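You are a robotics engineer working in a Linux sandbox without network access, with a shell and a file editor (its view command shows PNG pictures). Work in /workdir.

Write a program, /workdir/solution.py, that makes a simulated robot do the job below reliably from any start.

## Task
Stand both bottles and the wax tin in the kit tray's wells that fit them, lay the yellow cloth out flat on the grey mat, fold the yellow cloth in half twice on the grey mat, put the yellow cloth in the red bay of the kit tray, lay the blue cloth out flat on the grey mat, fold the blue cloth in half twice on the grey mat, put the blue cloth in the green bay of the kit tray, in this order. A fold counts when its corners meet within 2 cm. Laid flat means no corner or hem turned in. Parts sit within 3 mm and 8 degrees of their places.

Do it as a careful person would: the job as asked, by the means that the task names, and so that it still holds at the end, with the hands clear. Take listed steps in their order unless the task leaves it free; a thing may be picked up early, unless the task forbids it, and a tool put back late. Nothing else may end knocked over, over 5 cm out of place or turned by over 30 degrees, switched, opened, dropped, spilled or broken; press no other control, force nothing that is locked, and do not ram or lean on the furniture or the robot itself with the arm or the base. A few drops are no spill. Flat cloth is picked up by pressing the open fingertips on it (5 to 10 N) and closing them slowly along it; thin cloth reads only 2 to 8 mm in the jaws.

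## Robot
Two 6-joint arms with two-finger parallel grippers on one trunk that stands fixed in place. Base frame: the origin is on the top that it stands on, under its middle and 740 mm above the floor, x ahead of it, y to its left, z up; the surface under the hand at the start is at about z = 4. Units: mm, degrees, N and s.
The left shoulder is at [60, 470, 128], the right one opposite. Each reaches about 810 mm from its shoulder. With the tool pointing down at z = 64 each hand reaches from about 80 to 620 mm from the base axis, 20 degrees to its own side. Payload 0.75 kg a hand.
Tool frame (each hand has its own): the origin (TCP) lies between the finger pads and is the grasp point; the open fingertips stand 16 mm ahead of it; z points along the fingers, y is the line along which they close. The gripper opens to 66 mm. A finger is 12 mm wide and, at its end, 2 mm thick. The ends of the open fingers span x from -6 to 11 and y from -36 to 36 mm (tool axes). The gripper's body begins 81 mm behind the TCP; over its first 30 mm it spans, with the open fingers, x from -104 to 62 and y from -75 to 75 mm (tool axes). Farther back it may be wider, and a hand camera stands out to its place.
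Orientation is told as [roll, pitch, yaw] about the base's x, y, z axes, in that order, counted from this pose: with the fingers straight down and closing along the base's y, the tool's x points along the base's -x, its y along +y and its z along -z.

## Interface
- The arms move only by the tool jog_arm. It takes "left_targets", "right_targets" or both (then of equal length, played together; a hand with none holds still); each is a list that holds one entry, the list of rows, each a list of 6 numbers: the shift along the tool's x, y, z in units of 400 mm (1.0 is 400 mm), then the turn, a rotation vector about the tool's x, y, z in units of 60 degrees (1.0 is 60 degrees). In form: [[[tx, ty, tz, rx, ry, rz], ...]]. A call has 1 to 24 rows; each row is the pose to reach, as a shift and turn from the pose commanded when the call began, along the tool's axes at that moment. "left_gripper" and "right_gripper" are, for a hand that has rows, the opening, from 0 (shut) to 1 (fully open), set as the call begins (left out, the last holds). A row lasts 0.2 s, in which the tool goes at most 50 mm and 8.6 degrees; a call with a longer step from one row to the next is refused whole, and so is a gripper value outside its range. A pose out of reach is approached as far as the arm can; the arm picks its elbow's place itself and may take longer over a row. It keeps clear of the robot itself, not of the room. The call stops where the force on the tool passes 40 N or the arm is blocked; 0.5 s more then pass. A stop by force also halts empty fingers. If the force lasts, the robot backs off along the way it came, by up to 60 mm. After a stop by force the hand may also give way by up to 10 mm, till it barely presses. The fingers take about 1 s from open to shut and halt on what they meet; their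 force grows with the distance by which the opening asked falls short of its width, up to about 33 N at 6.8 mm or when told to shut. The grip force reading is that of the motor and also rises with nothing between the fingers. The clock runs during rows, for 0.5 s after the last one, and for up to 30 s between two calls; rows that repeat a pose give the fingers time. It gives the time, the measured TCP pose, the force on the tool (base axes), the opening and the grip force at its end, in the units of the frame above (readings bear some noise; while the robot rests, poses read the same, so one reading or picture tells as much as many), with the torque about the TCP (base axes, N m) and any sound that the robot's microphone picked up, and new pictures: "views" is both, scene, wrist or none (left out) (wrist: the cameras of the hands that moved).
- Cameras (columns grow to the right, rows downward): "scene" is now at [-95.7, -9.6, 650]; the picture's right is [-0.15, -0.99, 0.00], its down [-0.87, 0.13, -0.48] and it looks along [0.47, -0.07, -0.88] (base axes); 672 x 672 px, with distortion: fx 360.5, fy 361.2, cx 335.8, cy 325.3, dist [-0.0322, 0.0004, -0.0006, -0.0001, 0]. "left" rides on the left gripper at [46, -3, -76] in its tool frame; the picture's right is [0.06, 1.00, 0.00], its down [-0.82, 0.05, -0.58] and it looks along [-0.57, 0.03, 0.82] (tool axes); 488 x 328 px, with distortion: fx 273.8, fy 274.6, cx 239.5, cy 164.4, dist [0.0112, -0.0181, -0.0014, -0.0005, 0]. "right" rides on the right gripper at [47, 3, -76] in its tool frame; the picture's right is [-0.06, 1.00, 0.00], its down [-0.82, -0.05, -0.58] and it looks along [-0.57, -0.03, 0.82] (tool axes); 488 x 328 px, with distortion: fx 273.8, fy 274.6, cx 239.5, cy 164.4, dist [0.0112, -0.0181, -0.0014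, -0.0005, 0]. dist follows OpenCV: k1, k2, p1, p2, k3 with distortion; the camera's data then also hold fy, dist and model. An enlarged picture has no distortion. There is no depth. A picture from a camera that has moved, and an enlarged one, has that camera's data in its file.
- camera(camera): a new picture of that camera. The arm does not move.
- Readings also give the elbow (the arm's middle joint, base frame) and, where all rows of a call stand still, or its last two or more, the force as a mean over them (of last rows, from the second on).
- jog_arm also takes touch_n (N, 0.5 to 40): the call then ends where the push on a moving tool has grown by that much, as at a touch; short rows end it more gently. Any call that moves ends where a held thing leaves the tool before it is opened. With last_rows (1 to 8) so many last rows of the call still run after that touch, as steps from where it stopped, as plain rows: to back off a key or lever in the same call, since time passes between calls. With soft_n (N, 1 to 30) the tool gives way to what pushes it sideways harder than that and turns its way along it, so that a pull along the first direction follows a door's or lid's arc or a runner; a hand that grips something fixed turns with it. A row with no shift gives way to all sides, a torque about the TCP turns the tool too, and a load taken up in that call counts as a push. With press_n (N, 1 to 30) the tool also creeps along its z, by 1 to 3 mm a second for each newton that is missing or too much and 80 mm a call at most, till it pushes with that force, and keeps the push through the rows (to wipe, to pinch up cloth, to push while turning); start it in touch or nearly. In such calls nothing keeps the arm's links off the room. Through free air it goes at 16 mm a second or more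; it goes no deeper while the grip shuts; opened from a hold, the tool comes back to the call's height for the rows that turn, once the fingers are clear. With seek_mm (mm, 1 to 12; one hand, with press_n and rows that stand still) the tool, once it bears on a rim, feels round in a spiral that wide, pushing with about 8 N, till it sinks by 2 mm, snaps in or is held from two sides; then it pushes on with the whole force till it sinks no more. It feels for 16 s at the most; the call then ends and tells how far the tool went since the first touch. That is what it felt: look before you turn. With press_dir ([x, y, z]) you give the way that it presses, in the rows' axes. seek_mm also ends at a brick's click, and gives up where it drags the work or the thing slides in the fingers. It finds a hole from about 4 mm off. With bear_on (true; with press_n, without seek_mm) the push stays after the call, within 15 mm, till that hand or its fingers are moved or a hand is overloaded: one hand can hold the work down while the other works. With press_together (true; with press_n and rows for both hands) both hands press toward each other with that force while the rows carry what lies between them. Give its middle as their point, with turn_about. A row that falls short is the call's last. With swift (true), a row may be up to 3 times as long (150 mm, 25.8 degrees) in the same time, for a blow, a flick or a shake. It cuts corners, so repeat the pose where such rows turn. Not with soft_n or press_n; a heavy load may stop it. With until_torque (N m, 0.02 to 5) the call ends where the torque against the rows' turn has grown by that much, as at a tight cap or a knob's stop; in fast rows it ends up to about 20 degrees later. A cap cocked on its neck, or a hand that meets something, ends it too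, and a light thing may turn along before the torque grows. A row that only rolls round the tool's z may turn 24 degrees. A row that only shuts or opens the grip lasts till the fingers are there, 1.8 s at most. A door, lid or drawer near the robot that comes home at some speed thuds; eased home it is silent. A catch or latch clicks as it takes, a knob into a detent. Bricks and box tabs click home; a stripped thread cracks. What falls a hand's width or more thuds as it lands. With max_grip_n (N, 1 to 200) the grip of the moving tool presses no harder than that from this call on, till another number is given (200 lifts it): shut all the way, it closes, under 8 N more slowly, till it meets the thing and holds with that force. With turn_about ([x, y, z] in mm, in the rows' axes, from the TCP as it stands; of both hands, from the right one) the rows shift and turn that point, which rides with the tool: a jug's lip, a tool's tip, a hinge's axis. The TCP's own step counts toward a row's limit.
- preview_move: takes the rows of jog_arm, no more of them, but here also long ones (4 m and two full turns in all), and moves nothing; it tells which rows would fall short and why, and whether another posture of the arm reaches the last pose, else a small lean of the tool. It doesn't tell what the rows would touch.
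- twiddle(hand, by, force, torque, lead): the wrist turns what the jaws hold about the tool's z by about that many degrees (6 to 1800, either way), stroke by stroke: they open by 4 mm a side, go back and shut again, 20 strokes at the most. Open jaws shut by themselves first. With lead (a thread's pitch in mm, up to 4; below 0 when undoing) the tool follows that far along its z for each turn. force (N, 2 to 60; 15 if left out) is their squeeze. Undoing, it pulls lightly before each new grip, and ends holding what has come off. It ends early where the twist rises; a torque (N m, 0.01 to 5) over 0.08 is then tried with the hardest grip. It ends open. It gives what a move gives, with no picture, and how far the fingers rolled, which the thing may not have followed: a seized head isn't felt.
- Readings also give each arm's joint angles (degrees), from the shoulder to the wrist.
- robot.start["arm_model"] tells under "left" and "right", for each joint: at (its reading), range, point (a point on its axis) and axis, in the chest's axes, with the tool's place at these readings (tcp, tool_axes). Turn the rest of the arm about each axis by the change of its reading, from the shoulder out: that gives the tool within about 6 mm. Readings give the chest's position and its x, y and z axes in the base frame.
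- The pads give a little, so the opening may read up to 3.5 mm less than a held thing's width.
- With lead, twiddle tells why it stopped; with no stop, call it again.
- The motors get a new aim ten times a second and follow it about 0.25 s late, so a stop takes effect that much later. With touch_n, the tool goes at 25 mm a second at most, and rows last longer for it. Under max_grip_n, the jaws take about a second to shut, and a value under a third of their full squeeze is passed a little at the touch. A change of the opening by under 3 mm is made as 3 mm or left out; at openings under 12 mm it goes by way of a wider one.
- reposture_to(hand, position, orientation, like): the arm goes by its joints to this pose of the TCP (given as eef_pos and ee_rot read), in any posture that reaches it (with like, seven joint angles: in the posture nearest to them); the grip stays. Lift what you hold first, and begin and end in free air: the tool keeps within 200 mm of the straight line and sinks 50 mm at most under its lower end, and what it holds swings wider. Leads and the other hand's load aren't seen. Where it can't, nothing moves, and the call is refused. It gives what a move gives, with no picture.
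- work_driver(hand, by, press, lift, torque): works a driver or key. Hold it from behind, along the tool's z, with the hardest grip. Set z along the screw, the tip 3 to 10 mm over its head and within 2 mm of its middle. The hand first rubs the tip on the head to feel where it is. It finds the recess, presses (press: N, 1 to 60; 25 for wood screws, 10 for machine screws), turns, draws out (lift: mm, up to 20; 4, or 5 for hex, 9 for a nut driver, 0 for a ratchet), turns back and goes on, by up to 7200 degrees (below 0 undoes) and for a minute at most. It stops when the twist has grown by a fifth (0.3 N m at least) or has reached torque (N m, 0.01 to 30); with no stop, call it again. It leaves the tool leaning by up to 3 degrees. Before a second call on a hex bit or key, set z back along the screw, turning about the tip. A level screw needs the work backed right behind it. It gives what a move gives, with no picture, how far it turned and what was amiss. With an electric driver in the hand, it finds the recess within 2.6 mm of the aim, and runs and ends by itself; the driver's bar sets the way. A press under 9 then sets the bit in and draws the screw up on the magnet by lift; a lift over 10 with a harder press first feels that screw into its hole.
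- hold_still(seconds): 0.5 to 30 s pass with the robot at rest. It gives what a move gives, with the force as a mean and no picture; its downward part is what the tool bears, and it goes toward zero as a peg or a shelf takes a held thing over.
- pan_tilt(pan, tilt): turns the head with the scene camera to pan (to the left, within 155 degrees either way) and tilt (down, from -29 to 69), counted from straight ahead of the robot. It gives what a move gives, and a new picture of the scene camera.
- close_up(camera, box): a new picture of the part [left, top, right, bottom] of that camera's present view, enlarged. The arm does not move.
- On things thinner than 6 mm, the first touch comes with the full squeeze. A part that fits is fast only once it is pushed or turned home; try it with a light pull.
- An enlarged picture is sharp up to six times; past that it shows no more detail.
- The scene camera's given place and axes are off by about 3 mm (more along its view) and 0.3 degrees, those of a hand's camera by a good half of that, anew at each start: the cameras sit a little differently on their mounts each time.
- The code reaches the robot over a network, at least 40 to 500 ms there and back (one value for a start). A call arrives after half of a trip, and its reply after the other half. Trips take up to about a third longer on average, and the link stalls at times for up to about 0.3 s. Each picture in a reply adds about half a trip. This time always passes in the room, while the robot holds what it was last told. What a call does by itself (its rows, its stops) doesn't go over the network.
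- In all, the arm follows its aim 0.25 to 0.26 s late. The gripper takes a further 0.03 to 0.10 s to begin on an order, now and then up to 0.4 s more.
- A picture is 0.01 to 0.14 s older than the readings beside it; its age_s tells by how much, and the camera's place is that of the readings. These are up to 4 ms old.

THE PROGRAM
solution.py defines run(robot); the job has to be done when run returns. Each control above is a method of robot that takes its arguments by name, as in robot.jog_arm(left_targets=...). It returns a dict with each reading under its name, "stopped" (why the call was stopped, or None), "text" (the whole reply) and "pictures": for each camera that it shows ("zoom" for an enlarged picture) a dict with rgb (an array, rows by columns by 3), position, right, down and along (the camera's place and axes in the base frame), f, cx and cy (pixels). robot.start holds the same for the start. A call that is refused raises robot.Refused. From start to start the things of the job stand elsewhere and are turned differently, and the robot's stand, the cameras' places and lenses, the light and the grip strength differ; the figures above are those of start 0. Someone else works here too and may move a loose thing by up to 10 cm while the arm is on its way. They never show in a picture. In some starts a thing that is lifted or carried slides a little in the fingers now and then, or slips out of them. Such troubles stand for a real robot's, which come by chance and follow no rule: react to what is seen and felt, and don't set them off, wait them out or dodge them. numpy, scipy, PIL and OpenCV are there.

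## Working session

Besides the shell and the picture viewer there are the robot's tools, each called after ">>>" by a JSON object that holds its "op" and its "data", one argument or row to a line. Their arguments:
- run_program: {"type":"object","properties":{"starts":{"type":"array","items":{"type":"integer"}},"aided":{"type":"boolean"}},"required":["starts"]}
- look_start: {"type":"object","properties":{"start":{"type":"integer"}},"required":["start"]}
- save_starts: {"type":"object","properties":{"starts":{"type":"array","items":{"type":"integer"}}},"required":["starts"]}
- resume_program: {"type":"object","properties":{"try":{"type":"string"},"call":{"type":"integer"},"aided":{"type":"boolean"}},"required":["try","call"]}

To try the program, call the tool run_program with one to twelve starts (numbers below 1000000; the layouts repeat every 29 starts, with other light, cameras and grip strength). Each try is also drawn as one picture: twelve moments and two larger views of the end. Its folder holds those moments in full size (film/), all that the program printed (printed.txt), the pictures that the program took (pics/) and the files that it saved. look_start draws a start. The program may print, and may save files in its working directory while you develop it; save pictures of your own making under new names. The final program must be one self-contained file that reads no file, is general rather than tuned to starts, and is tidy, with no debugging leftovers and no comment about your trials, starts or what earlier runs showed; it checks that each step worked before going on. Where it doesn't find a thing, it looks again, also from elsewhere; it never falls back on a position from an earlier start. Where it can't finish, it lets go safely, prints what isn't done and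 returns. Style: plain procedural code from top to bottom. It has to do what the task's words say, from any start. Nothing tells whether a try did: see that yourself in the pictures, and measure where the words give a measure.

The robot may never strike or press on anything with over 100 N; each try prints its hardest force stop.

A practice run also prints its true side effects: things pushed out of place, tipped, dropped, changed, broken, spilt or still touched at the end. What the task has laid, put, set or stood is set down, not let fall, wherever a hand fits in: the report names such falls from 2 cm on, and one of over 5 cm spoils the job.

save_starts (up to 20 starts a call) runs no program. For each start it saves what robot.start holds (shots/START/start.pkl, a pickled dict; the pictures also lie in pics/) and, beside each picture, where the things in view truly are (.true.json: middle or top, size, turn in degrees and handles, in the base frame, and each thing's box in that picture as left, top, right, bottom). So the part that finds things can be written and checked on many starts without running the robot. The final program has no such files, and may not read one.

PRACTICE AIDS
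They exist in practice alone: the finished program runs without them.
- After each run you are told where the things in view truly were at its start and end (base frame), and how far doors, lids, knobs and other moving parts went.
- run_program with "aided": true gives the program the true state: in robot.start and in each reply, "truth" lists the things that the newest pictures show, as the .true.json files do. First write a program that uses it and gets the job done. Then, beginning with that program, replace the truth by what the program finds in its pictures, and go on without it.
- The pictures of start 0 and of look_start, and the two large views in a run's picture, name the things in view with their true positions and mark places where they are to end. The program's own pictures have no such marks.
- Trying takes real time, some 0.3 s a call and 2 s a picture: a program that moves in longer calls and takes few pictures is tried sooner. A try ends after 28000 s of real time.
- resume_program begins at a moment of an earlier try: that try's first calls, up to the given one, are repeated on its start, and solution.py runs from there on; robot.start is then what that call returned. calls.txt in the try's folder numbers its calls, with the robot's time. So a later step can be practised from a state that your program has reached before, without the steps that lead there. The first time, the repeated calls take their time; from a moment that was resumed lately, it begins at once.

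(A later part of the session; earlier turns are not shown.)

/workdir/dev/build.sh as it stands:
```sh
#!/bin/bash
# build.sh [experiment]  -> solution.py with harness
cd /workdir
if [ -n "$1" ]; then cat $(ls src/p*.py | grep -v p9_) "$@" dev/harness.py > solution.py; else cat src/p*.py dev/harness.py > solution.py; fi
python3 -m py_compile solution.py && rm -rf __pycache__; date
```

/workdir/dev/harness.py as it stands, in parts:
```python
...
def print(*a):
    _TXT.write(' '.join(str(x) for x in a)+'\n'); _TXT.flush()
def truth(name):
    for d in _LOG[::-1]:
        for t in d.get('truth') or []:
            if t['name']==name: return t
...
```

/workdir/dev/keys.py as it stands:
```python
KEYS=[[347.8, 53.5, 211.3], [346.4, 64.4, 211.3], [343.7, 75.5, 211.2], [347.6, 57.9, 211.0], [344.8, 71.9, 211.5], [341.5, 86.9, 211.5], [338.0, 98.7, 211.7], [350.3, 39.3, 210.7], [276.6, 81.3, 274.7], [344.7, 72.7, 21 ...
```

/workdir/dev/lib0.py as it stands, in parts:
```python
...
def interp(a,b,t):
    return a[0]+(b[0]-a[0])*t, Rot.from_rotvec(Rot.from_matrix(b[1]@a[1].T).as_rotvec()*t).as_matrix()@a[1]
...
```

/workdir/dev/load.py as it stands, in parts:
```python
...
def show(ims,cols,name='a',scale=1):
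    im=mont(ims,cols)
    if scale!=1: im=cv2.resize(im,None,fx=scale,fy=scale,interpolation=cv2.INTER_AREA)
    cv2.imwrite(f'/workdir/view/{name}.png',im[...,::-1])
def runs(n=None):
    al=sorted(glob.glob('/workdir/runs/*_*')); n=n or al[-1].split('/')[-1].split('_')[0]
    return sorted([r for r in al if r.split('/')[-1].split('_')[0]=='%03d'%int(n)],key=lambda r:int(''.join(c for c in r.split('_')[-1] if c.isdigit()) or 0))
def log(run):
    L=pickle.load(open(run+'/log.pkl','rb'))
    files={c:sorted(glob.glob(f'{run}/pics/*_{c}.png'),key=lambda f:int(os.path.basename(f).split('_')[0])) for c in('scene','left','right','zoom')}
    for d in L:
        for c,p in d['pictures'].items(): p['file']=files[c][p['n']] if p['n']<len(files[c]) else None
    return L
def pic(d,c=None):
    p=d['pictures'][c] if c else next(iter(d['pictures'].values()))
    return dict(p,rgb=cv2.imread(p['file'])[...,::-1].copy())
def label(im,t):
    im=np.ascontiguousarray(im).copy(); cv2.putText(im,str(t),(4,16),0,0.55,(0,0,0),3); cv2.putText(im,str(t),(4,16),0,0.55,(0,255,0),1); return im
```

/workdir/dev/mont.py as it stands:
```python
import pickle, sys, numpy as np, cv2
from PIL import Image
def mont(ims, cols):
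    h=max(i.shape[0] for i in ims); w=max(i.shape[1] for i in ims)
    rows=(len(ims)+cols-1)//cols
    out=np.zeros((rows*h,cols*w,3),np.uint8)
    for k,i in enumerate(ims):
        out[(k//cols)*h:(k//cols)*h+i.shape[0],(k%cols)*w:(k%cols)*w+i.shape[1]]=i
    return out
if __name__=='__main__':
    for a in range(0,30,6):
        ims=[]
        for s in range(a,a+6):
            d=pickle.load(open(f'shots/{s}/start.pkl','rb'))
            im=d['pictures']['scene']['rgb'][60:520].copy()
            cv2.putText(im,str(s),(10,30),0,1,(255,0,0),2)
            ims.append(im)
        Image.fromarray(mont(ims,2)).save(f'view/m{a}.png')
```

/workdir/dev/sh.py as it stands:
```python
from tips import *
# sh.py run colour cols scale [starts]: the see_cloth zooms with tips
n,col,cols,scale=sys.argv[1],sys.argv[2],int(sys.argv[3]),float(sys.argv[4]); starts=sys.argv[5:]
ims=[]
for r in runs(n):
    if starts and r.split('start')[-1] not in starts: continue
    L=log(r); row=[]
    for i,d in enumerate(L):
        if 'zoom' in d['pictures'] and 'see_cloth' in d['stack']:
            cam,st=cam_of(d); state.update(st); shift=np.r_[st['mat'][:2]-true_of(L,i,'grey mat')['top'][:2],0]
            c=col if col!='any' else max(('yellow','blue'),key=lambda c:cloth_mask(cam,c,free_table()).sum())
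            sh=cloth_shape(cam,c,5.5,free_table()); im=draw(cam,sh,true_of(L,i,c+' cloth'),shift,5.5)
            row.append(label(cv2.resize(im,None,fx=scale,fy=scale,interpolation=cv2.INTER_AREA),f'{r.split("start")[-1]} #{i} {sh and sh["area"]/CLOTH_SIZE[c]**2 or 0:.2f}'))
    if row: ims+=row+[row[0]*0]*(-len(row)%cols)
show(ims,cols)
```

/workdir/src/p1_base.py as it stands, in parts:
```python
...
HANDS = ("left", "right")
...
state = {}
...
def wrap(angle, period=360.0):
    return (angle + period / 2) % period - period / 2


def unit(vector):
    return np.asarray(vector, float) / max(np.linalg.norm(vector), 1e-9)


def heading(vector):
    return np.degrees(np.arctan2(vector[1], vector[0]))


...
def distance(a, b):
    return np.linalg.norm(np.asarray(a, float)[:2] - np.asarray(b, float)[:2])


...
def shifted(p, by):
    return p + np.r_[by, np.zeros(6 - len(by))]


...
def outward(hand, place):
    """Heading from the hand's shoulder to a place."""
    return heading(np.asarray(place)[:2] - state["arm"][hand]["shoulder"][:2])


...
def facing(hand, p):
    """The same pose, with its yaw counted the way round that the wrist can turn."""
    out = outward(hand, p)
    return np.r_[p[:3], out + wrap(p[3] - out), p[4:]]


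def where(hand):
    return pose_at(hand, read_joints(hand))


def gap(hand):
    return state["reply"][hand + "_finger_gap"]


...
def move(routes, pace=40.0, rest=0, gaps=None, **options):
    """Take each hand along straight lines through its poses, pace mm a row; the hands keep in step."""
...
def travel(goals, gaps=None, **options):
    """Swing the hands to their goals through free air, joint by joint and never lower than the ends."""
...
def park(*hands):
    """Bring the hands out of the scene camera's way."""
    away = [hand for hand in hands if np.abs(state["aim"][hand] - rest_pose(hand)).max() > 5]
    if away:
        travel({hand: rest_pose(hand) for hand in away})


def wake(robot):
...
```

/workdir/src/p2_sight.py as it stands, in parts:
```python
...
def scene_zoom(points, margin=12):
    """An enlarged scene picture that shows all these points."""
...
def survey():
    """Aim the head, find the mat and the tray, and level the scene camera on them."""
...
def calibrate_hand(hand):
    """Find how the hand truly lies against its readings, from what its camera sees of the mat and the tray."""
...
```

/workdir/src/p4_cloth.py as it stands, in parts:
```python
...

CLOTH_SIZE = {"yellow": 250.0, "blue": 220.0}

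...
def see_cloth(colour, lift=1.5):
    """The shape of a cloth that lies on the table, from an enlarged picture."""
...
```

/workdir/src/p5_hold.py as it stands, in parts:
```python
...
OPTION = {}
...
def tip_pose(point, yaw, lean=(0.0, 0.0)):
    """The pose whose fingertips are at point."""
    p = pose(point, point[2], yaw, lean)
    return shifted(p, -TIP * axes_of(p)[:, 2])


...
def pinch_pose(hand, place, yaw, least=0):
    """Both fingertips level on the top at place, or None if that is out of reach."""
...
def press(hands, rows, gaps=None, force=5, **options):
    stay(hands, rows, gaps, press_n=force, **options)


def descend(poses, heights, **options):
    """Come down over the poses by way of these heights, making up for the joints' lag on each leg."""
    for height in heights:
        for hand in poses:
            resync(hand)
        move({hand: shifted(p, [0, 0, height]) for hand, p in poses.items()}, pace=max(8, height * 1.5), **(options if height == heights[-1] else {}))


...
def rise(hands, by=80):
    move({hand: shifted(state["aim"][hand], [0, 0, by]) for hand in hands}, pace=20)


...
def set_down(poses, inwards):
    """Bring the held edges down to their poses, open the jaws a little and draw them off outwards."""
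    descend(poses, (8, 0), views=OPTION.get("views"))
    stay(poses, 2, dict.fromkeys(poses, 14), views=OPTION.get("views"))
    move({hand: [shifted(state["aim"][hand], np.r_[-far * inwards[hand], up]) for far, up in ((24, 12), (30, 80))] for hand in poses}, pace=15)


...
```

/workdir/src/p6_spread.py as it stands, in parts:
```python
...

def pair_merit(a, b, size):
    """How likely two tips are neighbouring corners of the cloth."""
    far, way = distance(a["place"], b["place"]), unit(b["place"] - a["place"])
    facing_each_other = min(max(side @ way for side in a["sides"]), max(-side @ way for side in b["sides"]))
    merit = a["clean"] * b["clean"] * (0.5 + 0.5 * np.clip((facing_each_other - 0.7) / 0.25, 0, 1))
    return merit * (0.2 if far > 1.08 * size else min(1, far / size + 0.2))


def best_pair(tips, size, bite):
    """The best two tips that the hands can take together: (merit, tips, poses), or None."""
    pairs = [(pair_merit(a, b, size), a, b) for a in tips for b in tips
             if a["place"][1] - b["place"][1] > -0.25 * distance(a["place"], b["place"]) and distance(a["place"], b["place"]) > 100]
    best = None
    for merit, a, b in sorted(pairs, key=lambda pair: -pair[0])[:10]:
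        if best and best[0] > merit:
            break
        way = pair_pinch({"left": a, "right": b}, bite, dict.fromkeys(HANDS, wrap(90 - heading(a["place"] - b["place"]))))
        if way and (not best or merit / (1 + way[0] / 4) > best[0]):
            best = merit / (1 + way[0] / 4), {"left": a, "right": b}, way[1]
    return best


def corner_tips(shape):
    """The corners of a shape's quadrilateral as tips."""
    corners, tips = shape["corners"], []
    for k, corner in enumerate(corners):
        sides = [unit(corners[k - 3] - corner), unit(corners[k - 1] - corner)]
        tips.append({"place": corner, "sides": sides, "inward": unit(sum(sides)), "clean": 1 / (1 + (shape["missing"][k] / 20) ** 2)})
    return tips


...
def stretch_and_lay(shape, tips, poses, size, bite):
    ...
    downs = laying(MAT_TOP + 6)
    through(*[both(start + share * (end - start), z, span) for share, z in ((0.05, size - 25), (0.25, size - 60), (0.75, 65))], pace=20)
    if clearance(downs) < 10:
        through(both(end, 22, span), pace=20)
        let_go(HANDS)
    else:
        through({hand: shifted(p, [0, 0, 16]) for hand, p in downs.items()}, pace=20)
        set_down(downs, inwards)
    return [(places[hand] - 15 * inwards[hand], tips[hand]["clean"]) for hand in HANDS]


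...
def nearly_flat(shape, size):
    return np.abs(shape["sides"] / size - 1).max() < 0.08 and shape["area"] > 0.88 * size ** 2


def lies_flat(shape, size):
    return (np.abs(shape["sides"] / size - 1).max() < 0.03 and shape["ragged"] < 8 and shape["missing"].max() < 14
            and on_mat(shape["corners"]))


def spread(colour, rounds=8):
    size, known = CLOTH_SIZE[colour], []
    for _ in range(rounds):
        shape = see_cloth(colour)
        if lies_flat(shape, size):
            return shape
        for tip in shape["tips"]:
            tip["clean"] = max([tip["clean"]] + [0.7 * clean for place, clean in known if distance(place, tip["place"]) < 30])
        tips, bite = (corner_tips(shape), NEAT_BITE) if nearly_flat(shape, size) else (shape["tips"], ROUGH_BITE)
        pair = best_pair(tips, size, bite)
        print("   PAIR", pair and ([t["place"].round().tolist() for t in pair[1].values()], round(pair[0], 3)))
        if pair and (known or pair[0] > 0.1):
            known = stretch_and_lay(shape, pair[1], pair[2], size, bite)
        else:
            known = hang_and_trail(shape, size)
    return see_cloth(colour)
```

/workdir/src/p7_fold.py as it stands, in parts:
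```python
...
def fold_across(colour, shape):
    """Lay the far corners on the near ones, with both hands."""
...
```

```bash
cd /workdir; for s in 0 1 2 3 4 5 6 7; do grep -E "CASE|SEEN|SPAN|STOP|Error" runs/012_start$s/log.txt | cut -c1-170 | sed 's/^   //; s/\. / /g; s/  */ /g'; done; python3 dev/sh.py 12 blue 7 0.36 4 5 6 7
```

```text
CASE 0 yellow {'slant': 35, 'share': 0.3, 'bite': (22, 8)}
SEEN yellow area 0.40 sides [215 180 188 161.] miss [ 6 99 9 13.] rag 65 | open 0.4 z [ 2 36 7 5.] D [78, 115, 127, 153, 193, 224]
SPAN 205 way 1.0
SEEN yellow area 1.02 sides [249 255 252 256.] miss [10 3 8 10.] rag 4 | open 0.97 z [19 5 5 12.] D [239, 240, 243, 248, 337, 349]
CASE 1 yellow {'slant': 0, 'share': 0.3, 'bite': (22, 8)}
SEEN yellow area 0.41 sides [235 212 185 161.] miss [ 2 119 14 11.] rag 66 | open 0.41 z [ 1 18 1 5.] D [103, 106, 125, 137, 227, 229]
SEEN yellow area 0.51 sides [ 36 188 347 458.] miss [114 92 18 57.] rag 163 | open 0.5 z [20 5 24 29.] D [61, 156, 164, 172, 215, 300]
SPAN 210 way -1.0
SEEN yellow area 0.87 sides [251 220 252 212.] miss [4 8 3 4.] rag 6 | open 0.84 z [21 5 12 31.] D [174, 221, 234, 247, 299, 321]
SPAN 217 way 1.0
SEEN yellow area 1.03 sides [247 256 257 256.] miss [ 3 10 5 17.] rag 3 | open 0.97 z [22 5 5 16.] D [235, 236, 238, 246, 328, 347]
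SPAN 237 way -1.0
SEEN yellow area 1.02 sides [258 256 248 252.] miss [ 9 10 12 2.] rag 7 | open 0.97 z [15 5 5 19.] D [239, 243, 246, 251, 339, 353]
SPAN 226 way -1.0
SEEN yellow area 1.04 sides [258 256 254 253.] miss [ 5 8 1 12.] rag 2 | open 1.0 z [13 5 5 18.] D [243, 245, 246, 249, 345, 351]
SPAN 239 way -1.0
SEEN yellow area 1.04 sides [254 256 253 257.] miss [ 4 9 15 4.] rag 5 | open 0.99 z [16 5 5 11.] D [240, 240, 246, 252, 341, 350]
CASE 2 yellow {'slant': 35, 'share': 0.5, 'bite': (22, 8)}
SEEN yellow area 0.41 sides [169 176 190 142.] miss [20 20 20 11.] rag 54 | open 0.4 z [ 1 2 27 4.] D [104, 104, 136, 150, 196, 218]
SPAN 201 way 1.0
SEEN yellow area 0.47 sides [ 93 175 263 244.] miss [10 19 9 35.] rag 49 | open 0.43 z [21 7 5 9.] D [124, 126, 147, 221, 231, 235]
SPAN 198 way 1.0
SEEN yellow area 0.50 sides [ 98 174 308 241.] miss [13 21 11 36.] rag 40 | open 0.46 z [20 5 5 21.] D [45, 192, 209, 217, 233, 244]
SPAN 294 way 1.0
SEEN yellow area 0.61 sides [ 94 236 391 217.] miss [20 12 39 36.] rag 18 | open 0.55 z [21 10 5 1.] D [45, 201, 201, 229, 229, 319]
SPAN 215 way -1.0
SEEN yellow area 1.01 sides [254 255 249 254.] miss [11 12 2 11.] rag 4 | open 0.96 z [19 5 11 10.] D [237, 238, 239, 240, 333, 342]
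SEEN yellow area 0.52 sides [256 125 255 131.] miss [0 8 0 5.] rag 4 | open 0.5 z [ 8 5 12 12.] D [8, 16, 240, 244, 245, 249]
SEEN yellow area 0.32 sides [194 169 113 118.] miss [ 7 36 0 2.] rag 17 | open 0.32 z [ 8 10 12 11.] D [7, 10, 13, 98, 108, 112]
CASE 3 yellow {'slant': 0, 'share': 0.5, 'bite': (22, 8)}
SEEN yellow area 0.39 sides [170 186 148 176.] miss [14 23 17 55.] rag 38 | open 0.39 z [ 1 30 1 2.] D [88, 105, 122, 122, 185, 190]
SEEN yellow area 0.42 sides [170 189 155 189.] miss [15 22 20 56.] rag 38 | open 0.41 z [ 1 31 1 2.] D [91, 106, 128, 129, 192, 194]
SEEN yellow area 0.45 sides [228 170 306 145.] miss [14 88 10 15.] rag 51 | open 0.44 z [11 5 10 13.] D [70, 82, 148, 211, 244, 307]
SPAN 228 way -1.0
SEEN yellow area 0.75 sides [259 164 252 206.] miss [ 3 16 1 8.] rag 9 | open 0.72 z [11 12 7 6.] D [101, 161, 219, 244, 244, 320]
SPAN 207 way 1.0
SEEN yellow area 1.03 sides [252 255 257 253.] miss [10 2 4 8.] rag 2 | open 0.97 z [18 16 14 11.] D [229, 245, 248, 250, 337, 349]
SEEN yellow area 0.54 sides [260 136 256 125.] miss [8 9 6 1.] rag 4 | open 0.51 z [ 9 10 10 8.] D [11, 16, 241, 249, 252, 259]
SEEN yellow area 0.34 sides [186 170 131 139.] miss [17 36 5 1.] rag 23 | open 0.34 z [12 8 10 1.] D [7, 9, 15, 123, 132, 137]
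CASE 4 blue {'slant': 35, 'share': 0.3, 'bite': (22, 8)}
SEEN blue area 0.33 sides [153 142 127 190.] miss [38 13 9 45.] rag 51 | open 0.25 z [ 1 1 1 42.] D [47, 79, 100, 109, 113, 192]
SEEN blue area 0.40 sides [195 127 228 88.] miss [ 9 7 4 10.] rag 26 | open 0.31 z [ 5 8 8 11.] D [58, 79, 97, 119, 168, 209]
SPAN 198 way 1.0
SEEN blue area 0.83 sides [205 165 262 197.] miss [11 6 1 22.] rag 19 | open 0.6 z [ 5 17 5 5.] D [79, 107, 174, 215, 225, 232]
SPAN 137 way -1.0
SEEN blue area 0.99 sides [173 252 227 249.] miss [16 4 23 1.] rag 18 | open 0.73 z [14 6 5 5.] D [155, 180, 185, 233, 240, 297]
SPAN 125 way -1.0
SEEN blue area 1.00 sides [168 265 231 246.] miss [26 8 26 0.] rag 22 | open 0.73 z [ 8 7 10 5.] D [152, 173, 188, 231, 236, 284]
SEEN blue area 1.00 sides [164 260 239 245.] miss [18 8 32 7.] rag 20 | open 0.73 z [ 9 5 21 5.] D [156, 169, 184, 222, 232, 278]
SEEN blue area 0.55 sides [152 272 92 291.] miss [30 6 13 24.] rag 20 | open 0.41 z [ 1 5 12 1.] D [44, 84, 102, 233, 237, 321]
CASE 5 blue {'slant': 0, 'share': 0.3, 'bite': (22, 8)}
SEEN blue area 0.37 sides [109 148 148 179.] miss [ 9 14 33 11.] rag 64 | open 0.31 z [1 1 1 1.] D [84, 107, 133, 134, 162, 188]
SEEN blue area 0.54 sides [159 183 305 97.] miss [12 10 24 18.] rag 9 | open 0.4 z [ 5 35 5 1.] D [60, 118, 123, 186, 227, 267]
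SPAN 191 way -1.0
SEEN blue area 1.20 sides [246 244 249 251.] miss [23 32 36 3.] rag 25 | open 0.88 z [ 6 5 11 5.] D [186, 196, 203, 232, 276, 300]
SPAN 174 way 1.0
SEEN blue area 1.27 sides [246 251 258 252.] miss [19 11 30 9.] rag 21 | open 0.92 z [19 5 19 5.] D [211, 211, 226, 231, 290, 328]
SPAN 156 way 1.0
#94 spread>stretch_and_lay>let_go>move t=187.5 w=7 |l n12 [379.2 87.1 55 -37.5 0.6 -6.9] F[7.4, -12.2, -0.1] g1.7/29.7 |r n12 [372.8 -84.7 64.3 68.2 -9.4 -3.1
SEEN blue area 1.28 sides [248 249 254 252.] miss [11 10 26 3.] rag 18 | open 0.94 z [19 5 15 5.] D [211, 217, 231, 245, 299, 338]
SPAN 207 way -1.0
SEEN blue area 1.29 sides [253 255 254 251.] miss [26 11 21 2.] rag 19 | open 0.96 z [21 5 14 5.] D [223, 231, 234, 239, 311, 343]
SPAN 195 way 1.0
SEEN blue area 1.30 sides [252 253 256 252.] miss [21 10 15 6.] rag 8 | open 0.97 z [20 5 19 5.] D [226, 227, 233, 233, 307, 341]
CASE 6 blue {'slant': 35, 'share': 0.5, 'bite': (22, 8)}
SEEN blue area 0.40 sides [111 168 159 209.] miss [ 3 25 11 71.] rag 35 | open 0.32 z [1 1 1 1.] D [80, 124, 130, 141, 155, 201]
SEEN blue area 0.55 sides [114 206 155 326.] miss [11 48 23 30.] rag 38 | open 0.42 z [4 2 6 1.] D [92, 93, 139, 168, 216, 296]
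SPAN 178 way -1.0
SEEN blue area 0.58 sides [183 159 180 269.] miss [32 23 28 1.] rag 21 | open 0.44 z [ 5 8 15 5.] D [91, 118, 169, 215, 229, 265]
SPAN 212 way 1.0
SEEN blue area 1.28 sides [245 250 254 247.] miss [ 3 13 1 5.] rag 8 | open 0.95 z [14 5 13 5.] D [231, 237, 240, 240, 324, 346]
SPAN 210 way 1.0
SEEN blue area 1.31 sides [246 255 257 248.] miss [1 4 3 7.] rag 6 | open 0.97 z [15 4 17 5.] D [240, 245, 246, 249, 343, 349]
SPAN 213 way -1.0
SEEN blue area 1.31 sides [255 245 249 263.] miss [17 8 4 2.] rag 5 | open 0.96 z [14 5 18 5.] D [234, 238, 244, 245, 333, 346]
SPAN 208 way 1.0
SEEN blue area 1.32 sides [252 251 253 259.] miss [ 7 6 15 4.] rag 6 | open 0.97 z [13 5 18 4.] D [234, 235, 238, 241, 322, 347]
CASE 7 blue {'slant': 0, 'share': 0.5, 'bite': (22, 8)}
SEEN blue area 0.33 sides [116 134 127 162.] miss [ 4 23 4 12.] rag 59 | open 0.26 z [ 3 0 1 14.] D [90, 92, 123, 125, 153, 178]
SEEN blue area 0.72 sides [299 234 90 460.] miss [53 4 2 87.] rag 201 | open 0.51 z [ 6 14 5 2.] D [32, 209, 215, 229, 237, 318]
SPAN 215 way -1.0
SEEN blue area 1.34 sides [257 254 252 259.] miss [13 8 4 1.] rag 4 | open 0.99 z [16 5 16 5.] D [242, 244, 247, 254, 344, 354]
SPAN 215 way 1.0
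SEEN blue area 1.34 sides [255 257 256 254.] miss [10 6 16 1.] rag 4 | open 0.99 z [15 5 17 5.] D [238, 240, 244, 245, 330, 354]
SPAN 202 way 1.0
SEEN blue area 1.33 sides [255 256 257 252.] miss [12 6 15 3.] rag 5 | open 0.97 z [15 5 20 5.] D [234, 238, 240, 243, 325, 349]
SPAN 201 way 1.0
SEEN blue area 1.33 sides [255 256 257 253.] miss [12 6 14 5.] rag 5 | open 0.98 z [14 5 21 5.] D [233, 238, 240, 244, 325, 348]
SPAN 195 way 1.0
SEEN blue area 1.33 sides [256 253 256 257.] miss [12 6 12 3.] rag 4 | open 0.98 z [14 5 16 5.] D [235, 238, 245, 246, 327, 354]
```

View /workdir/view/a.png

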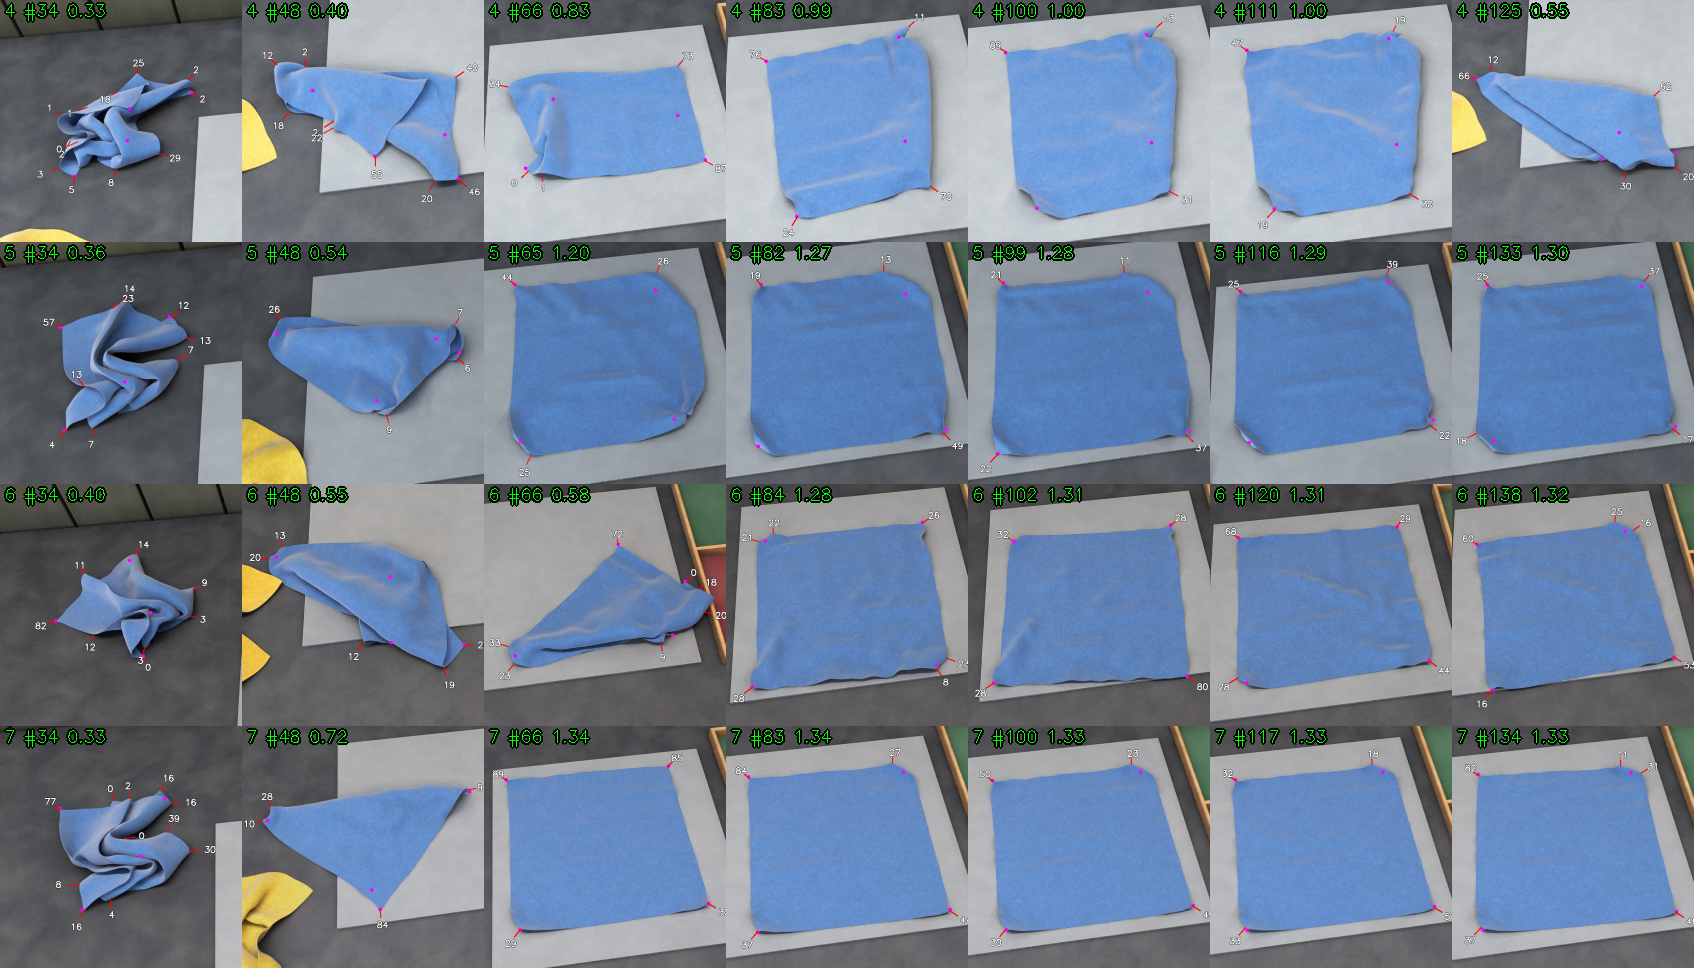

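```bash
cd /workdir; tail -n 7 runs/012_start0/log.txt | cut -c1-250;  grep -A40 "fold_across" runs/012_start2/log.txt | cut -c1-230 | sed 's/  */ /g' | grep -v "park\|scene_pic"; cat > dev/f.py <<'E'
import sys; sys.path.insert(0,'/workdir/dev')
from load import *
# f.py run start stackname cols: all zoom + wrist crops from the first call under that function on
n,starts,name,cols=sys.argv[1],sys.argv[2].split(','),sys.argv[3],int(sys.argv[4]); kinds=sys.argv[5] if len(sys.argv)>5 else 'zoom,left,right'; most=int(sys.argv[6]) if len(sys.argv)>6 else 99
ims=[]; S=int(sys.argv[7]) if len(sys.argv)>7 else 280
for s in starts:
    r=[r for r in runs(n) if r.split('start')[-1]==s][0]; L=log(r); row=[]; on=False
    for i,d in enumerate(L):
        on=on or name in d['stack'] or name==str(i)
        for c in d['pictures']:
            if on and c in kinds.split(','):
                im=pic(d,c)['rgb']; im=im if c in('zoom','scene') else im[0:260,110:370]
                row.append(label(cv2.resize(im,(S,S),interpolation=cv2.INTER_AREA),f'{s} {c[0]} #{i}'))
    row=row[:most]
    if row: ims+=row+[row[0]*0]*(-len(row)%cols)
show(ims,cols)
E
python3 dev/f.py 12 2,3 fold_across 6 zoom,right
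```

```text
#53 fold_across>pinch>descend>move  t=119.0 w=1 |l n1 [471.2  99.9  56.9 -45.7   0.5  -0.4] F[0.8, -1.3, 4.0] g29.9/0.1 |r n1 [ 470.2 -132.5   59.7   44.1   17.7   17.4] F[1.1, 1.8, 4.6] g29.5/0.0
#54 fold_across>pinch>descend>move  t=120.3 w=1 |l n2 [465.  106.8  26.6 -45.6  -0.2   0.1] F[9.3, -8.5, 1.5] g29.9/0.0 |r n2 [ 467.1 -136.9   35.    44.4   17.3   16.6] F[1.2, 2.5, 4.6] g29.5/0.1
#55 fold_across>pinch>descend>move  t=121.8 w=3 |l n3 [466.9 105.   25.7 -45.6   0.4  -0.4] F[3.9, -3.1, 4.4] g29.9/0.0 |r n3 [ 468.1 -136.8   23.8   44.4   17.8   17.1] F[1.3, 2.5, 10.0] g29.5/0.2
#56 fold_across>pinch>press>stay  t=123.2 w=4 right:7 left:7 |l n3 [467.3 105.   21.7 -45.6   0.5  -0.5] F[1.9, -1.4, 10.2] g29.9/0.1 |r n3 [ 468.1 -136.8   23.7   44.4   17.8   17.1] F[1.9, 2.1, 9.3] g29.5/0.1
#57 fold_across>pinch>press>stay  t=125.2 w=6 right:8 left:8 |l n2 [459.4  95.8  21.7 -46.3   0.4  -0.6] F[-5.2, 1.8, 7.9] g0.0/25.7 |r n2 [ 463.  -130.8   23.6   44.9   17.5   17.5] F[-2.4, 0.7, 8.3] g1.4/33.2
#58 fold_across>let_go>stay  t=127.3 w=5 |l n3 [468.4 104.9  21.8 -45.1   0.6  -0.5] F[-0.7, 1.0, 6.9] g24.1/0.1 |r n3 [ 470.4 -138.9   23.5   44.    17.8   17.4] F[-0.7, -0.1, 7.2] g24.5/0.1
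#59 fold_across>let_go>rise>move  t=129.0 w=3 |l n4 [464.6 108.5  78.6 -45.1  -1.2   1.2] F[0.2, -0.8, -6.5] g24.1/0.1 |r n4 [ 466.2 -142.4   79.6   44.3   15.6   15.4] F[0.9, 0.3, -6.7] g24.5/0.1
#110 fold_across>pinch>travel t=243.2 w=2 |l n13 [486. 131.7 83.3 -41.8 -0.8 0.5] F[-14.2, 11.3, -1.1] g30.6/0.1 |r n13 [ 493.1 -111.2 95.8 48.7 15.4 18.3] F[-8.1, -6.3, -0.3] g29.7/0.1
#111 fold_across>pinch>descend>move t=244.4 w=1 |l n1 [490.4 128.3 54.6 -42.4 0.1 -0.3] F[4.8, -2.6, 3.6] g30.6/0.0 |r n1 [ 502.9 -105.4 59.8 48.7 16.5 18.7] F[0.9, 0.7, 5.2] g29.7/0.0
#112 fold_across>pinch>descend>move t=245.6 w=1 |l n2 [489.7 129.3 35.9 -42.1 0.1 -0.1] F[2.5, -2.4, 4.3] g30.6/0.0 |r n2 [ 499.7 -108.5 33.7 48.9 16.1 18.2] F[2.4, 2.7, 4.5] g29.7/0.1
#113 fold_across>pinch>descend>move t=247.1 w=2 |l n3 [490.3 128.8 20.5 -42. 0.3 -0.1] F[4.1, -4.3, 10.7] g30.6/0.1 |r n3 [ 499.7 -109.1 23.9 48.3 16.2 18.5] F[1.0, 1.0, 9.6] g29.7/0.2
#114 fold_across>pinch>press>stay t=248.6 w=3 right:7 left:7 |l n3 [490.2 128.9 20.5 -42.1 0.3 -0.1] F[3.0, -3.5, 8.0] g30.6/0.5 |r n3 [ 499.7 -109.2 23.9 48.3 16.2 18.5] F[-0.4, -1.3, 9.9] g29.7/0.1
#115 fold_across>pinch>press>stay t=251.0 w=5 right:8 left:8 |l n2 [484.7 122.5 20.7 -42.5 0.2 -0.2] F[2.4, -6.0, 9.7] g0.9/33.0 |r n2 [ 492.2 -101.5 23.9 49. 15.6 18.8] F[-7.2, -3.0, 7.8] g1.6/32.4
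#116 fold_across>through>move t=255.0 w=11 |l n14 [368.4 117.4 107.7 -86.2 3.4 -3.9] F[-8.4, 6.8, -2.6] g0.9/32.4 |r n14 [ 378.7 -114.6 105. 93. 3. 3.1] F[-7.3, -5.5, -1.8] g1.6/32.4
#117 fold_across>scene_zoom close_up t=None w=2 zoom:7
 TRUTH yellow cloth [[242.0, 104.0, 21.0], [268.0, -131.0, 5.0], [376.0, -126.0, 96.0], [365.0, 116.0, 95.0]] 0.6 96.0
#118 fold_across>through>move t=258.6 w=7 |l n11 [ 258.5 113. 43.6 -130.9 17.6 -15.5] F[1.3, -1.9, 3.4] g0.9/32.7 |r n11 [ 269.6 -128.1 38.7 137.4 15.5 16.5] F[3.1, 6.2, 0.2] g1.4/33.3
#119 fold_across>set_down>descend>move t=259.8 w=3 |l n2 [ 253.8 110.8 33.9 -132. 17.8 -15.3] F[0.8, -1.5, 4.9] g0.9/32.8 |r n2 [ 261.2 -124.6 35.6 138.8 15.7 17.3] F[2.2, 3.3, 2.9] g1.4/33.3
#120 fold_across>set_down>descend>move t=261.0 w=4 right:9 left:9 |l n2 [ 252.4 109.2 25.9 -132.1 17.3 -15.8] F[0.9, -1.5, 4.8] g0.9/33.2 |r n2 [ 261.7 -121.7 27.8 138.8 15.7 17.8] F[0.8, 1.8, 5.1] g1.4/32.8
#121 fold_across>set_down>stay t=262.6 w=4 right:10 left:10 |l n2 [ 251.4 109.7 24.2 -132. 17.1 -15.7] F[0.4, 0.3, 1.4] g13.8/0.1 |r n2 [ 261.3 -122.3 26.9 138.7 15.7 17.7] F[0.5, -0.3, 2.9] g14.5/0.2
#122 fold_across>set_down>move t=265.1 w=3 |l n7 [ 228.9 133.3 93.8 -131.9 16.9 -14.3] F[0.0, -0.3, -6.1] g13.8/0.1 |r n7 [ 239.3 -148.9 94.5 138.9 14.8 16.5] F[-0.2, 0.2, -6.6] g14.5/0.0
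#125 see_cloth>scene_zoom close_up t=None w=1 zoom:8
 SEEN yellow area 0.52 sides [256. 125. 255. 131.] miss [0. 8. 0. 5.] rag 4 | open 0.5 z [ 8. 5. 12. 12.] D [8, 16, 240, 244, 245, 249]
#126 fold_along>pinch>travel t=274.9 w=2 |r n12 [ 311.1 -129.1 86.3 3.1 -0.4 -0.4] F[-5.9, -7.2, -0.4] g30.4/0.1
#127 fold_along>pinch>descend>move t=275.9 w=1 |r n1 [ 320.6 -120.7 56. 2.4 0.4 0.6] F[0.8, 1.2, 4.2] g30.4/0.0
#128 fold_along>pinch>descend>move t=277.1 w=1 |r n2 [ 317. -126.4 34.8 2.1 0.2 0.2] F[1.7, 1.0, 3.2] g30.4/0.0
#129 fold_along>pinch>descend>move t=278.5 w=1 |r n3 [ 317.4 -125. 21.8 2.2 0. -0. ] F[1.3, -0.6, 12.0] g29.9/0.0
#130 fold_along>pinch>press>stay t=279.9 w=3 right:11 |r n3 [ 317.3 -125.1 21.8 2.3 0. -0. ] F[0.3, -0.8, 8.8] g29.9/0.1
#131 fold_along>pinch>press>stay t=282.0 w=6 right:12 |r n2 [ 314.9 -121.6 22.1 2.8 0.1 0.5] F[2.6, 4.8, 10.3] g1.6/32.7
#132 fold_along>move t=285.3 w=9 |r n12 [310. -11. 98.1 2.4 -0.6 -1.2] F[-7.4, -14.3, -2.4] g1.6/33.1
#133 fold_along>scene_zoom close_up t=None w=2 zoom:9
 TRUTH yellow cloth [[243.0, 108.0, 9.0], [261.0, -128.0, 21.0], [248.0, -20.0, 85.0], [245.0, 97.0, 12.0]] 0.4 99.0
#134 fold_along>move t=288.5 w=7 |r n10 [306.3 91.1 35.4 2.1 2.5 5.5] F[-7.0, -18.8, 0.2] g1.6/33.0
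#135 fold_along>set_down>descend>move t=289.7 w=2 |r n1 [305.5 101.3 37. 2.5 3.5 7.7] F[-1.3, -1.0, 1.5] g1.6/32.6
#136 fold_along>set_down>descend>move t=291.0 w=3 right:13 |r n2 [303.9 98.8 23.5 2.5 3.1 7.1] F[8.3, 18.2, 3.2] g1.6/33.1
#137 fold_along>set_down>stay t=292.5 w=4 right:14 |r n2 [303.4 99.6 24.1 2.5 3.2 7.3] F[8.3, 19.1, 2.8] g13.3/0.1
#138 fold_along>set_down>move t=295.0 w=4 |r n7 [294.4 99.2 80.7 2.3 2.5 5.6] F[0.6, 0.7, -6.2] g13.6/0.1
#141 see_cloth>scene_zoom close_up t=None w=1 zoom:10
 SEEN yellow area 0.32 sides [194. 169. 113. 118.] miss [ 7. 36. 0. 2.] rag 17 | open 0.32 z [ 8. 10. 12. 11.] D [7, 10, 13, 98, 108, 112]
```

View /workdir/view/a.png

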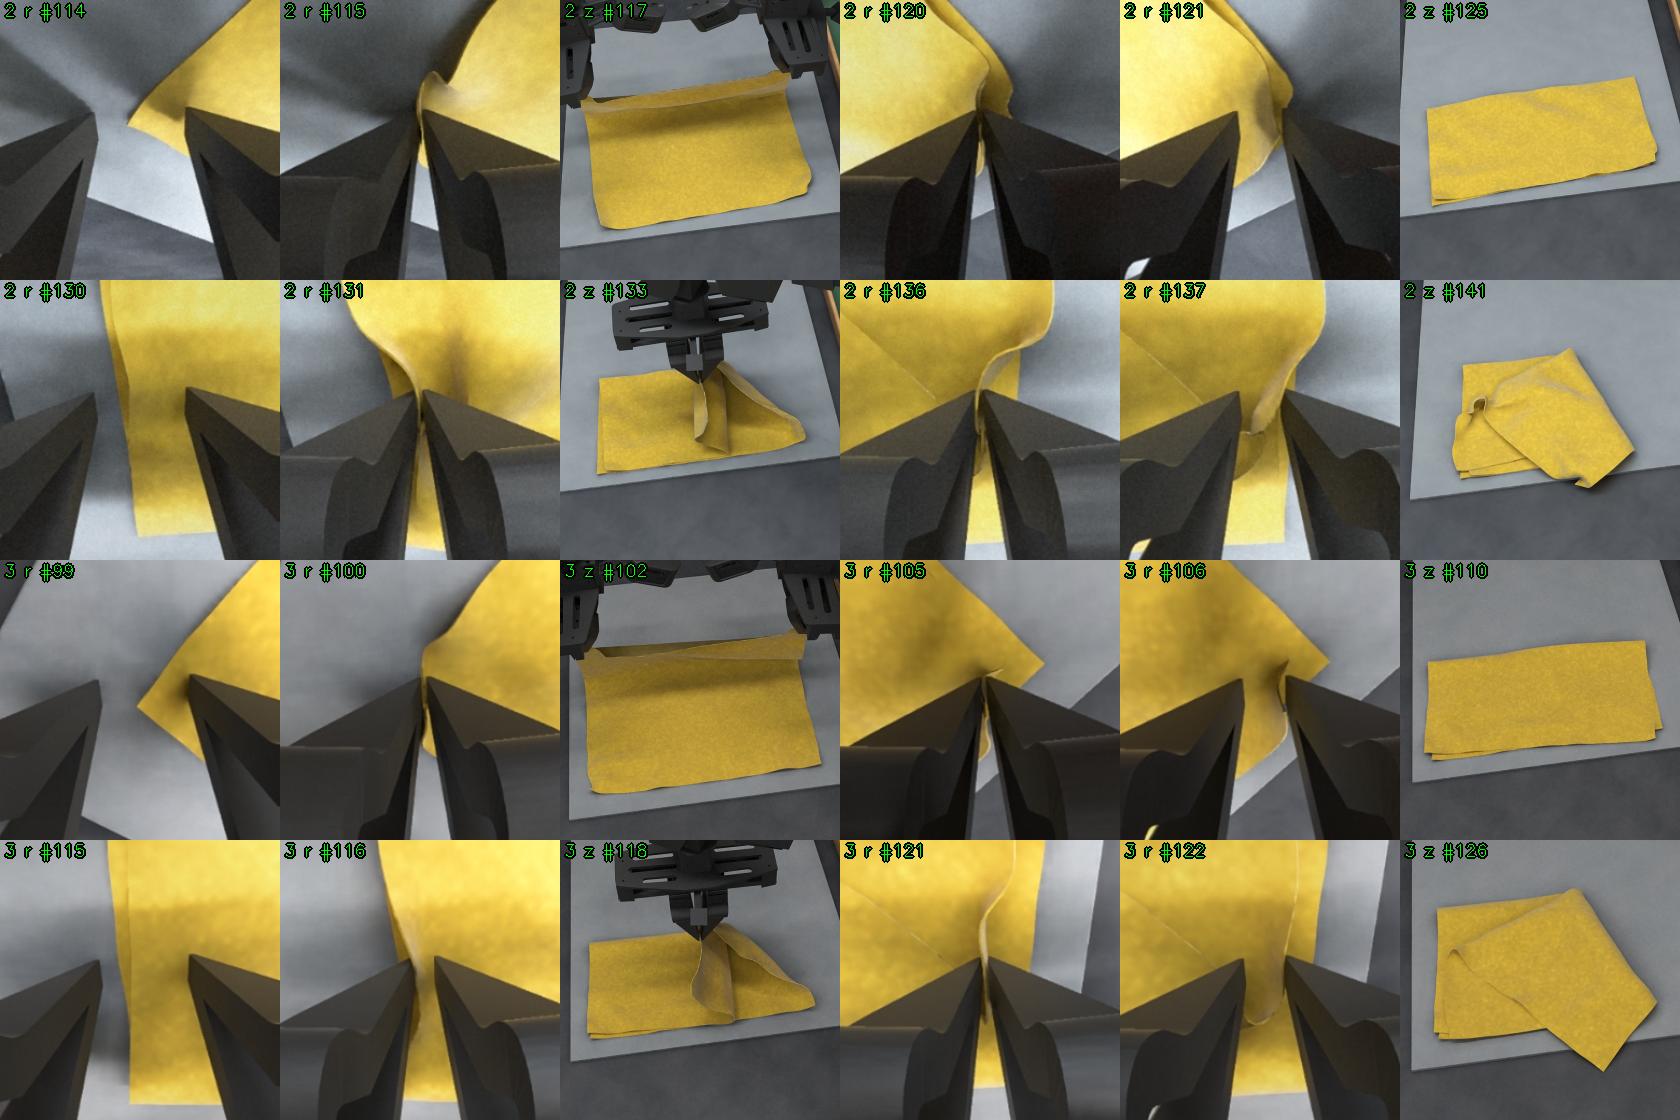

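```bash
cd /workdir; cat > dev/t10.py <<'E'
import sys; sys.path.insert(0,'/workdir/dev')
from load import *
R=runs(12); L=log(R[0]); ims=[]
for i in(56,57): ims.append(cv2.resize(pic(L[i],'left')['rgb'][0:260,110:370],(336,336)))
z=[i for i,d in enumerate(L) if 'zoom' in d['pictures']][-1]; im=pic(L[z])['rgb']; ims+=[im[:336,:336],im[336:,:336]]
L=log(R[7]); z=[i for i,d in enumerate(L) if 'zoom' in d['pictures']][-1]; im=pic(L[z])['rgb']; ims+=[im[:336,336:],im[336:,:336]]
L=log(R[5]); z=[i for i,d in enumerate(L) if 'zoom' in d['pictures']][-1]; im=pic(L[z])['rgb']; ims+=[im[:336,336:],im[336:,:336]]
show(ims,4)
E
python3 dev/t10.py
```

```text
(no output)
```

View /workdir/view/a.png

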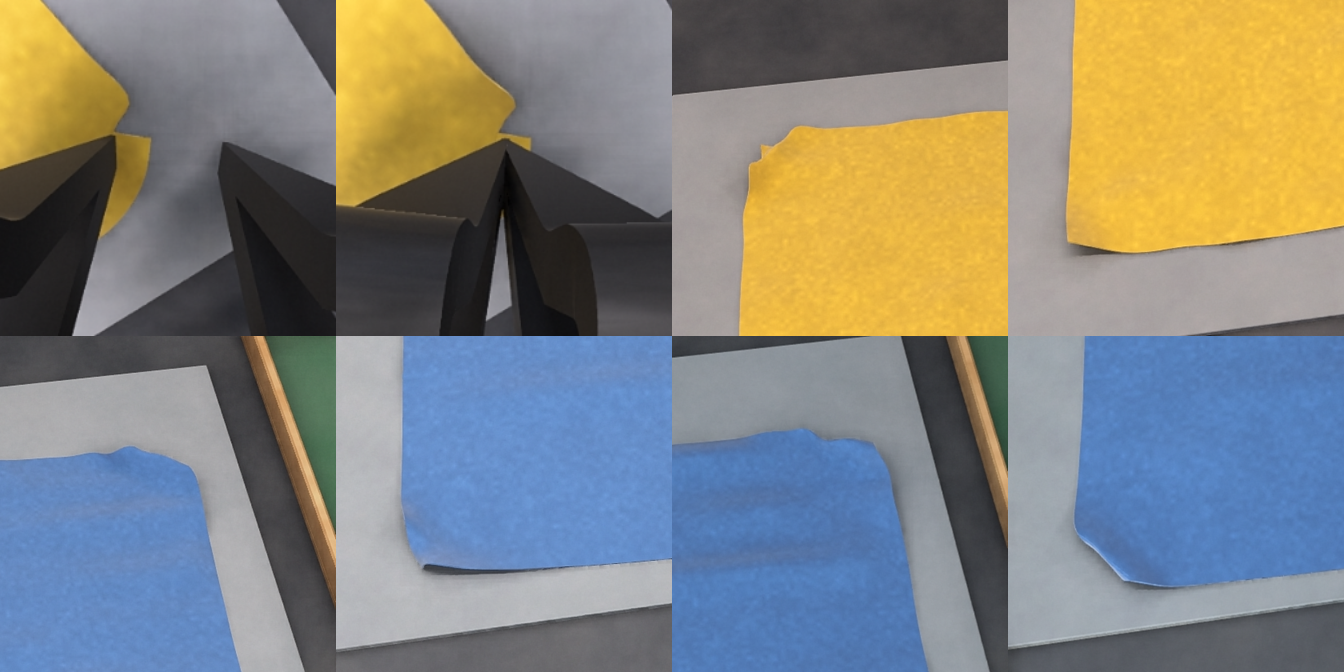

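```bash
cd /workdir; python3 - <<'E'
s=open('src/p4_cloth.py').read()
s=s.replace('{"yellow": 250.0, "blue": 220.0}','{"yellow": 253.0, "blue": 253.0}')
open('src/p4_cloth.py','w').write(s)
s=open('src/p6_spread.py').read()
s=s.replace('''def pair_merit(a, b, size):''','''def pair_merit(a, b, size, round_trip):''')
s=s.replace('''    return merit * (0.2 if far > 1.08 * size else min(1, far / size + 0.2))
''','''    walk = abs(wrap(a["index"] - b["index"], round_trip))
    return merit * (0.2 if far > 1.08 * size else np.interp(walk / size, [0.7, 0.92], [0.2, 1]))
''')
s=s.replace('def best_pair(tips, size, bite):','def best_pair(shape, tips, size, bite):').replace('pair_merit(a, b, size), a, b)','pair_merit(a, b, size, len(shape["outline"])), a, b)').replace('best_pair(tips, size, bite)','best_pair(shape, tips, size, bite)')
s=s.replace('''"inward": unit(sum(sides)), "clean": 1 / (1 + (shape["missing"][k] / 20) ** 2)})''','''"inward": unit(sum(sides)), "clean": 1 / (1 + (shape["missing"][k] / 20) ** 2),
                     "index": np.linalg.norm(shape["outline"] - corner, axis=1).argmin()})''')
s=s.replace('''    return [(places[hand] - 15 * inwards[hand], tips[hand]["clean"]) for hand in HANDS]''','''    return [(places[hand] - 15 * inwards[hand], tips[hand]["clean"] * (1 if span > size - 70 else 0.4)) for hand in HANDS]''')
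s=s.replace("if lies_flat(shape, size):","if nearly_flat(shape, size):")
open('src/p6_spread.py','w').write(s)
E
cat > dev/common.py <<'E'
def setup(robot):
    wake(robot); park(*HANDS); survey()
    for h in HANDS[::-1]: calibrate_hand(h)
    state['shift']=np.r_[state['mat'][:2]-truth('grey mat')['top'][:2],0]
def which(robot):
    key=[round(v,1) for v in robot.start['left_eef_pos']]
    return KEYS.index(key) if key in KEYS else 0
def own(colour): return np.array(truth(colour+' cloth')['own_corners'])+state['shift']
E
cat > dev/e7.py <<'E'
def iron(hand,tip,kind):
    c,d=tip['place'],tip['inward']
    inside=(45,45,24)[kind]
    ways=[pinch_pose(hand,c+d*inside,heading(d)+a) for a in (90,-90)]; ways=[p for p in ways if p is not None]
    if not ways: return
    p=min(ways,key=lambda p:abs(p[3]-outward(hand,c)))
    q=pinch_pose(hand,c-8*d,p[3],int(round(np.linalg.norm(p[4:])))); 
    if q is None: return
    p=np.r_[q[:2]+(inside+8)*d,q[2:]]
    travel({hand:shifted(p,[0,0,70])},{hand:0})
    descend({hand:p},(32,14,1))
    press([hand],3,force=(1,5,3)[kind])
    if kind==2: press([hand],4,{hand:66},force=3,views='wrist')
    else: move({hand:shifted(state['aim'][hand],-d*(inside+8))},pace=6,press_n=(1,5)[kind],views='wrist')
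    rise([hand])
def layer_trial(colour,shape,roll,force,edge):
    C=corner_tips(shape); poses={}; D={}
    for h,t,far in(('left',C[0],C[3]),('right',C[1],C[2])):
        if edge: d=unit(shape['corners'].mean(0)-(t['place']+far['place'])/2); c=t['place']+0.3*(far['place']-t['place'])
        else: d=t['inward']; c=t['place']
        depth,out=(22,8) if edge else (28,6)
        xy=c+d*(depth-out)/2; yaw=min((heading(d)+90,heading(d)-90),key=lambda y:abs(wrap(y-outward(h,xy))))
        poses[h]=facing(h,tip_pose(np.r_[xy,4+15*np.sin(np.radians(roll))],yaw,roll*d)); D[h]=d
    travel({h:shifted(p,[0,0,70]) for h,p in poses.items()},dict.fromkeys(poses,depth+out))
    descend(poses,(32,14,-2)); press(poses,3,force=force); press(poses,2,dict.fromkeys(poses,0),force=force,views='wrist')
    at={h:where(h) for h in HANDS}
    move({h:shifted(at[h],np.r_[10*D[h],45]) for h in HANDS},pace=12)
    scene_zoom(np.insert(shape['corners'],2,0,1)); c=own(colour)
    print('   TRIAL roll',roll,'force',force,'edge',edge,[(gap(h),sorted(int(p[2]) for p in c if distance(p,at[h])<90)) for h in HANDS])
    set_down({h:shifted(at[h],np.r_[3*D[h],3]) for h in HANDS},D)
def run(robot):
    setup(robot); k=which(robot); colour=('yellow','blue')[k%2]
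    OPTION.update(slant=35); print('   CASE',k,colour,OPTION)
    shape=spread(colour,6)
    if not nearly_flat(shape,CLOTH_SIZE[colour]): return
    kind=k//2%3
    for i in range(4):
        tip=corner_tips(shape)[i]; c=own(colour); j=np.argmin([distance(p,tip['place']) for p in c])
        if c[j,2]<10 and shape['missing'][i]<7: continue
        iron(('left','right','right','left')[i],tip,kind)
        new=see_cloth(colour); c2=own(colour)
        print('   IRON kind',kind,'corner',i,j,'z',c[j,2],c2[j,2],'miss %.0f %.0f'%(shape['missing'][i],new['missing'][i]),'off %.0f %.0f'%(distance(c[j],shape['corners'][i]),distance(c2[j],new['corners'][i])),'moved',np.linalg.norm(new['corners']-shape['corners'],axis=1).round(),'rag %.0f'%new['ragged'])
        shape=new
    if not fold_across(colour,shape): return
    V=[(6,5,1),(12,5,0),(0,10,1),(20,5,1),(0,5,0),(12,5,1),(6,5,0),(20,5,0)]
    for n in range(4):
        shape=see_cloth(colour,3)
        layer_trial(colour,shape,*V[(k//2*3+n)%8])
    see_cloth(colour,3)
E
dev/build.sh dev/keys.py dev/common.py dev/e7.py
```

```text
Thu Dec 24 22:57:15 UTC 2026
```

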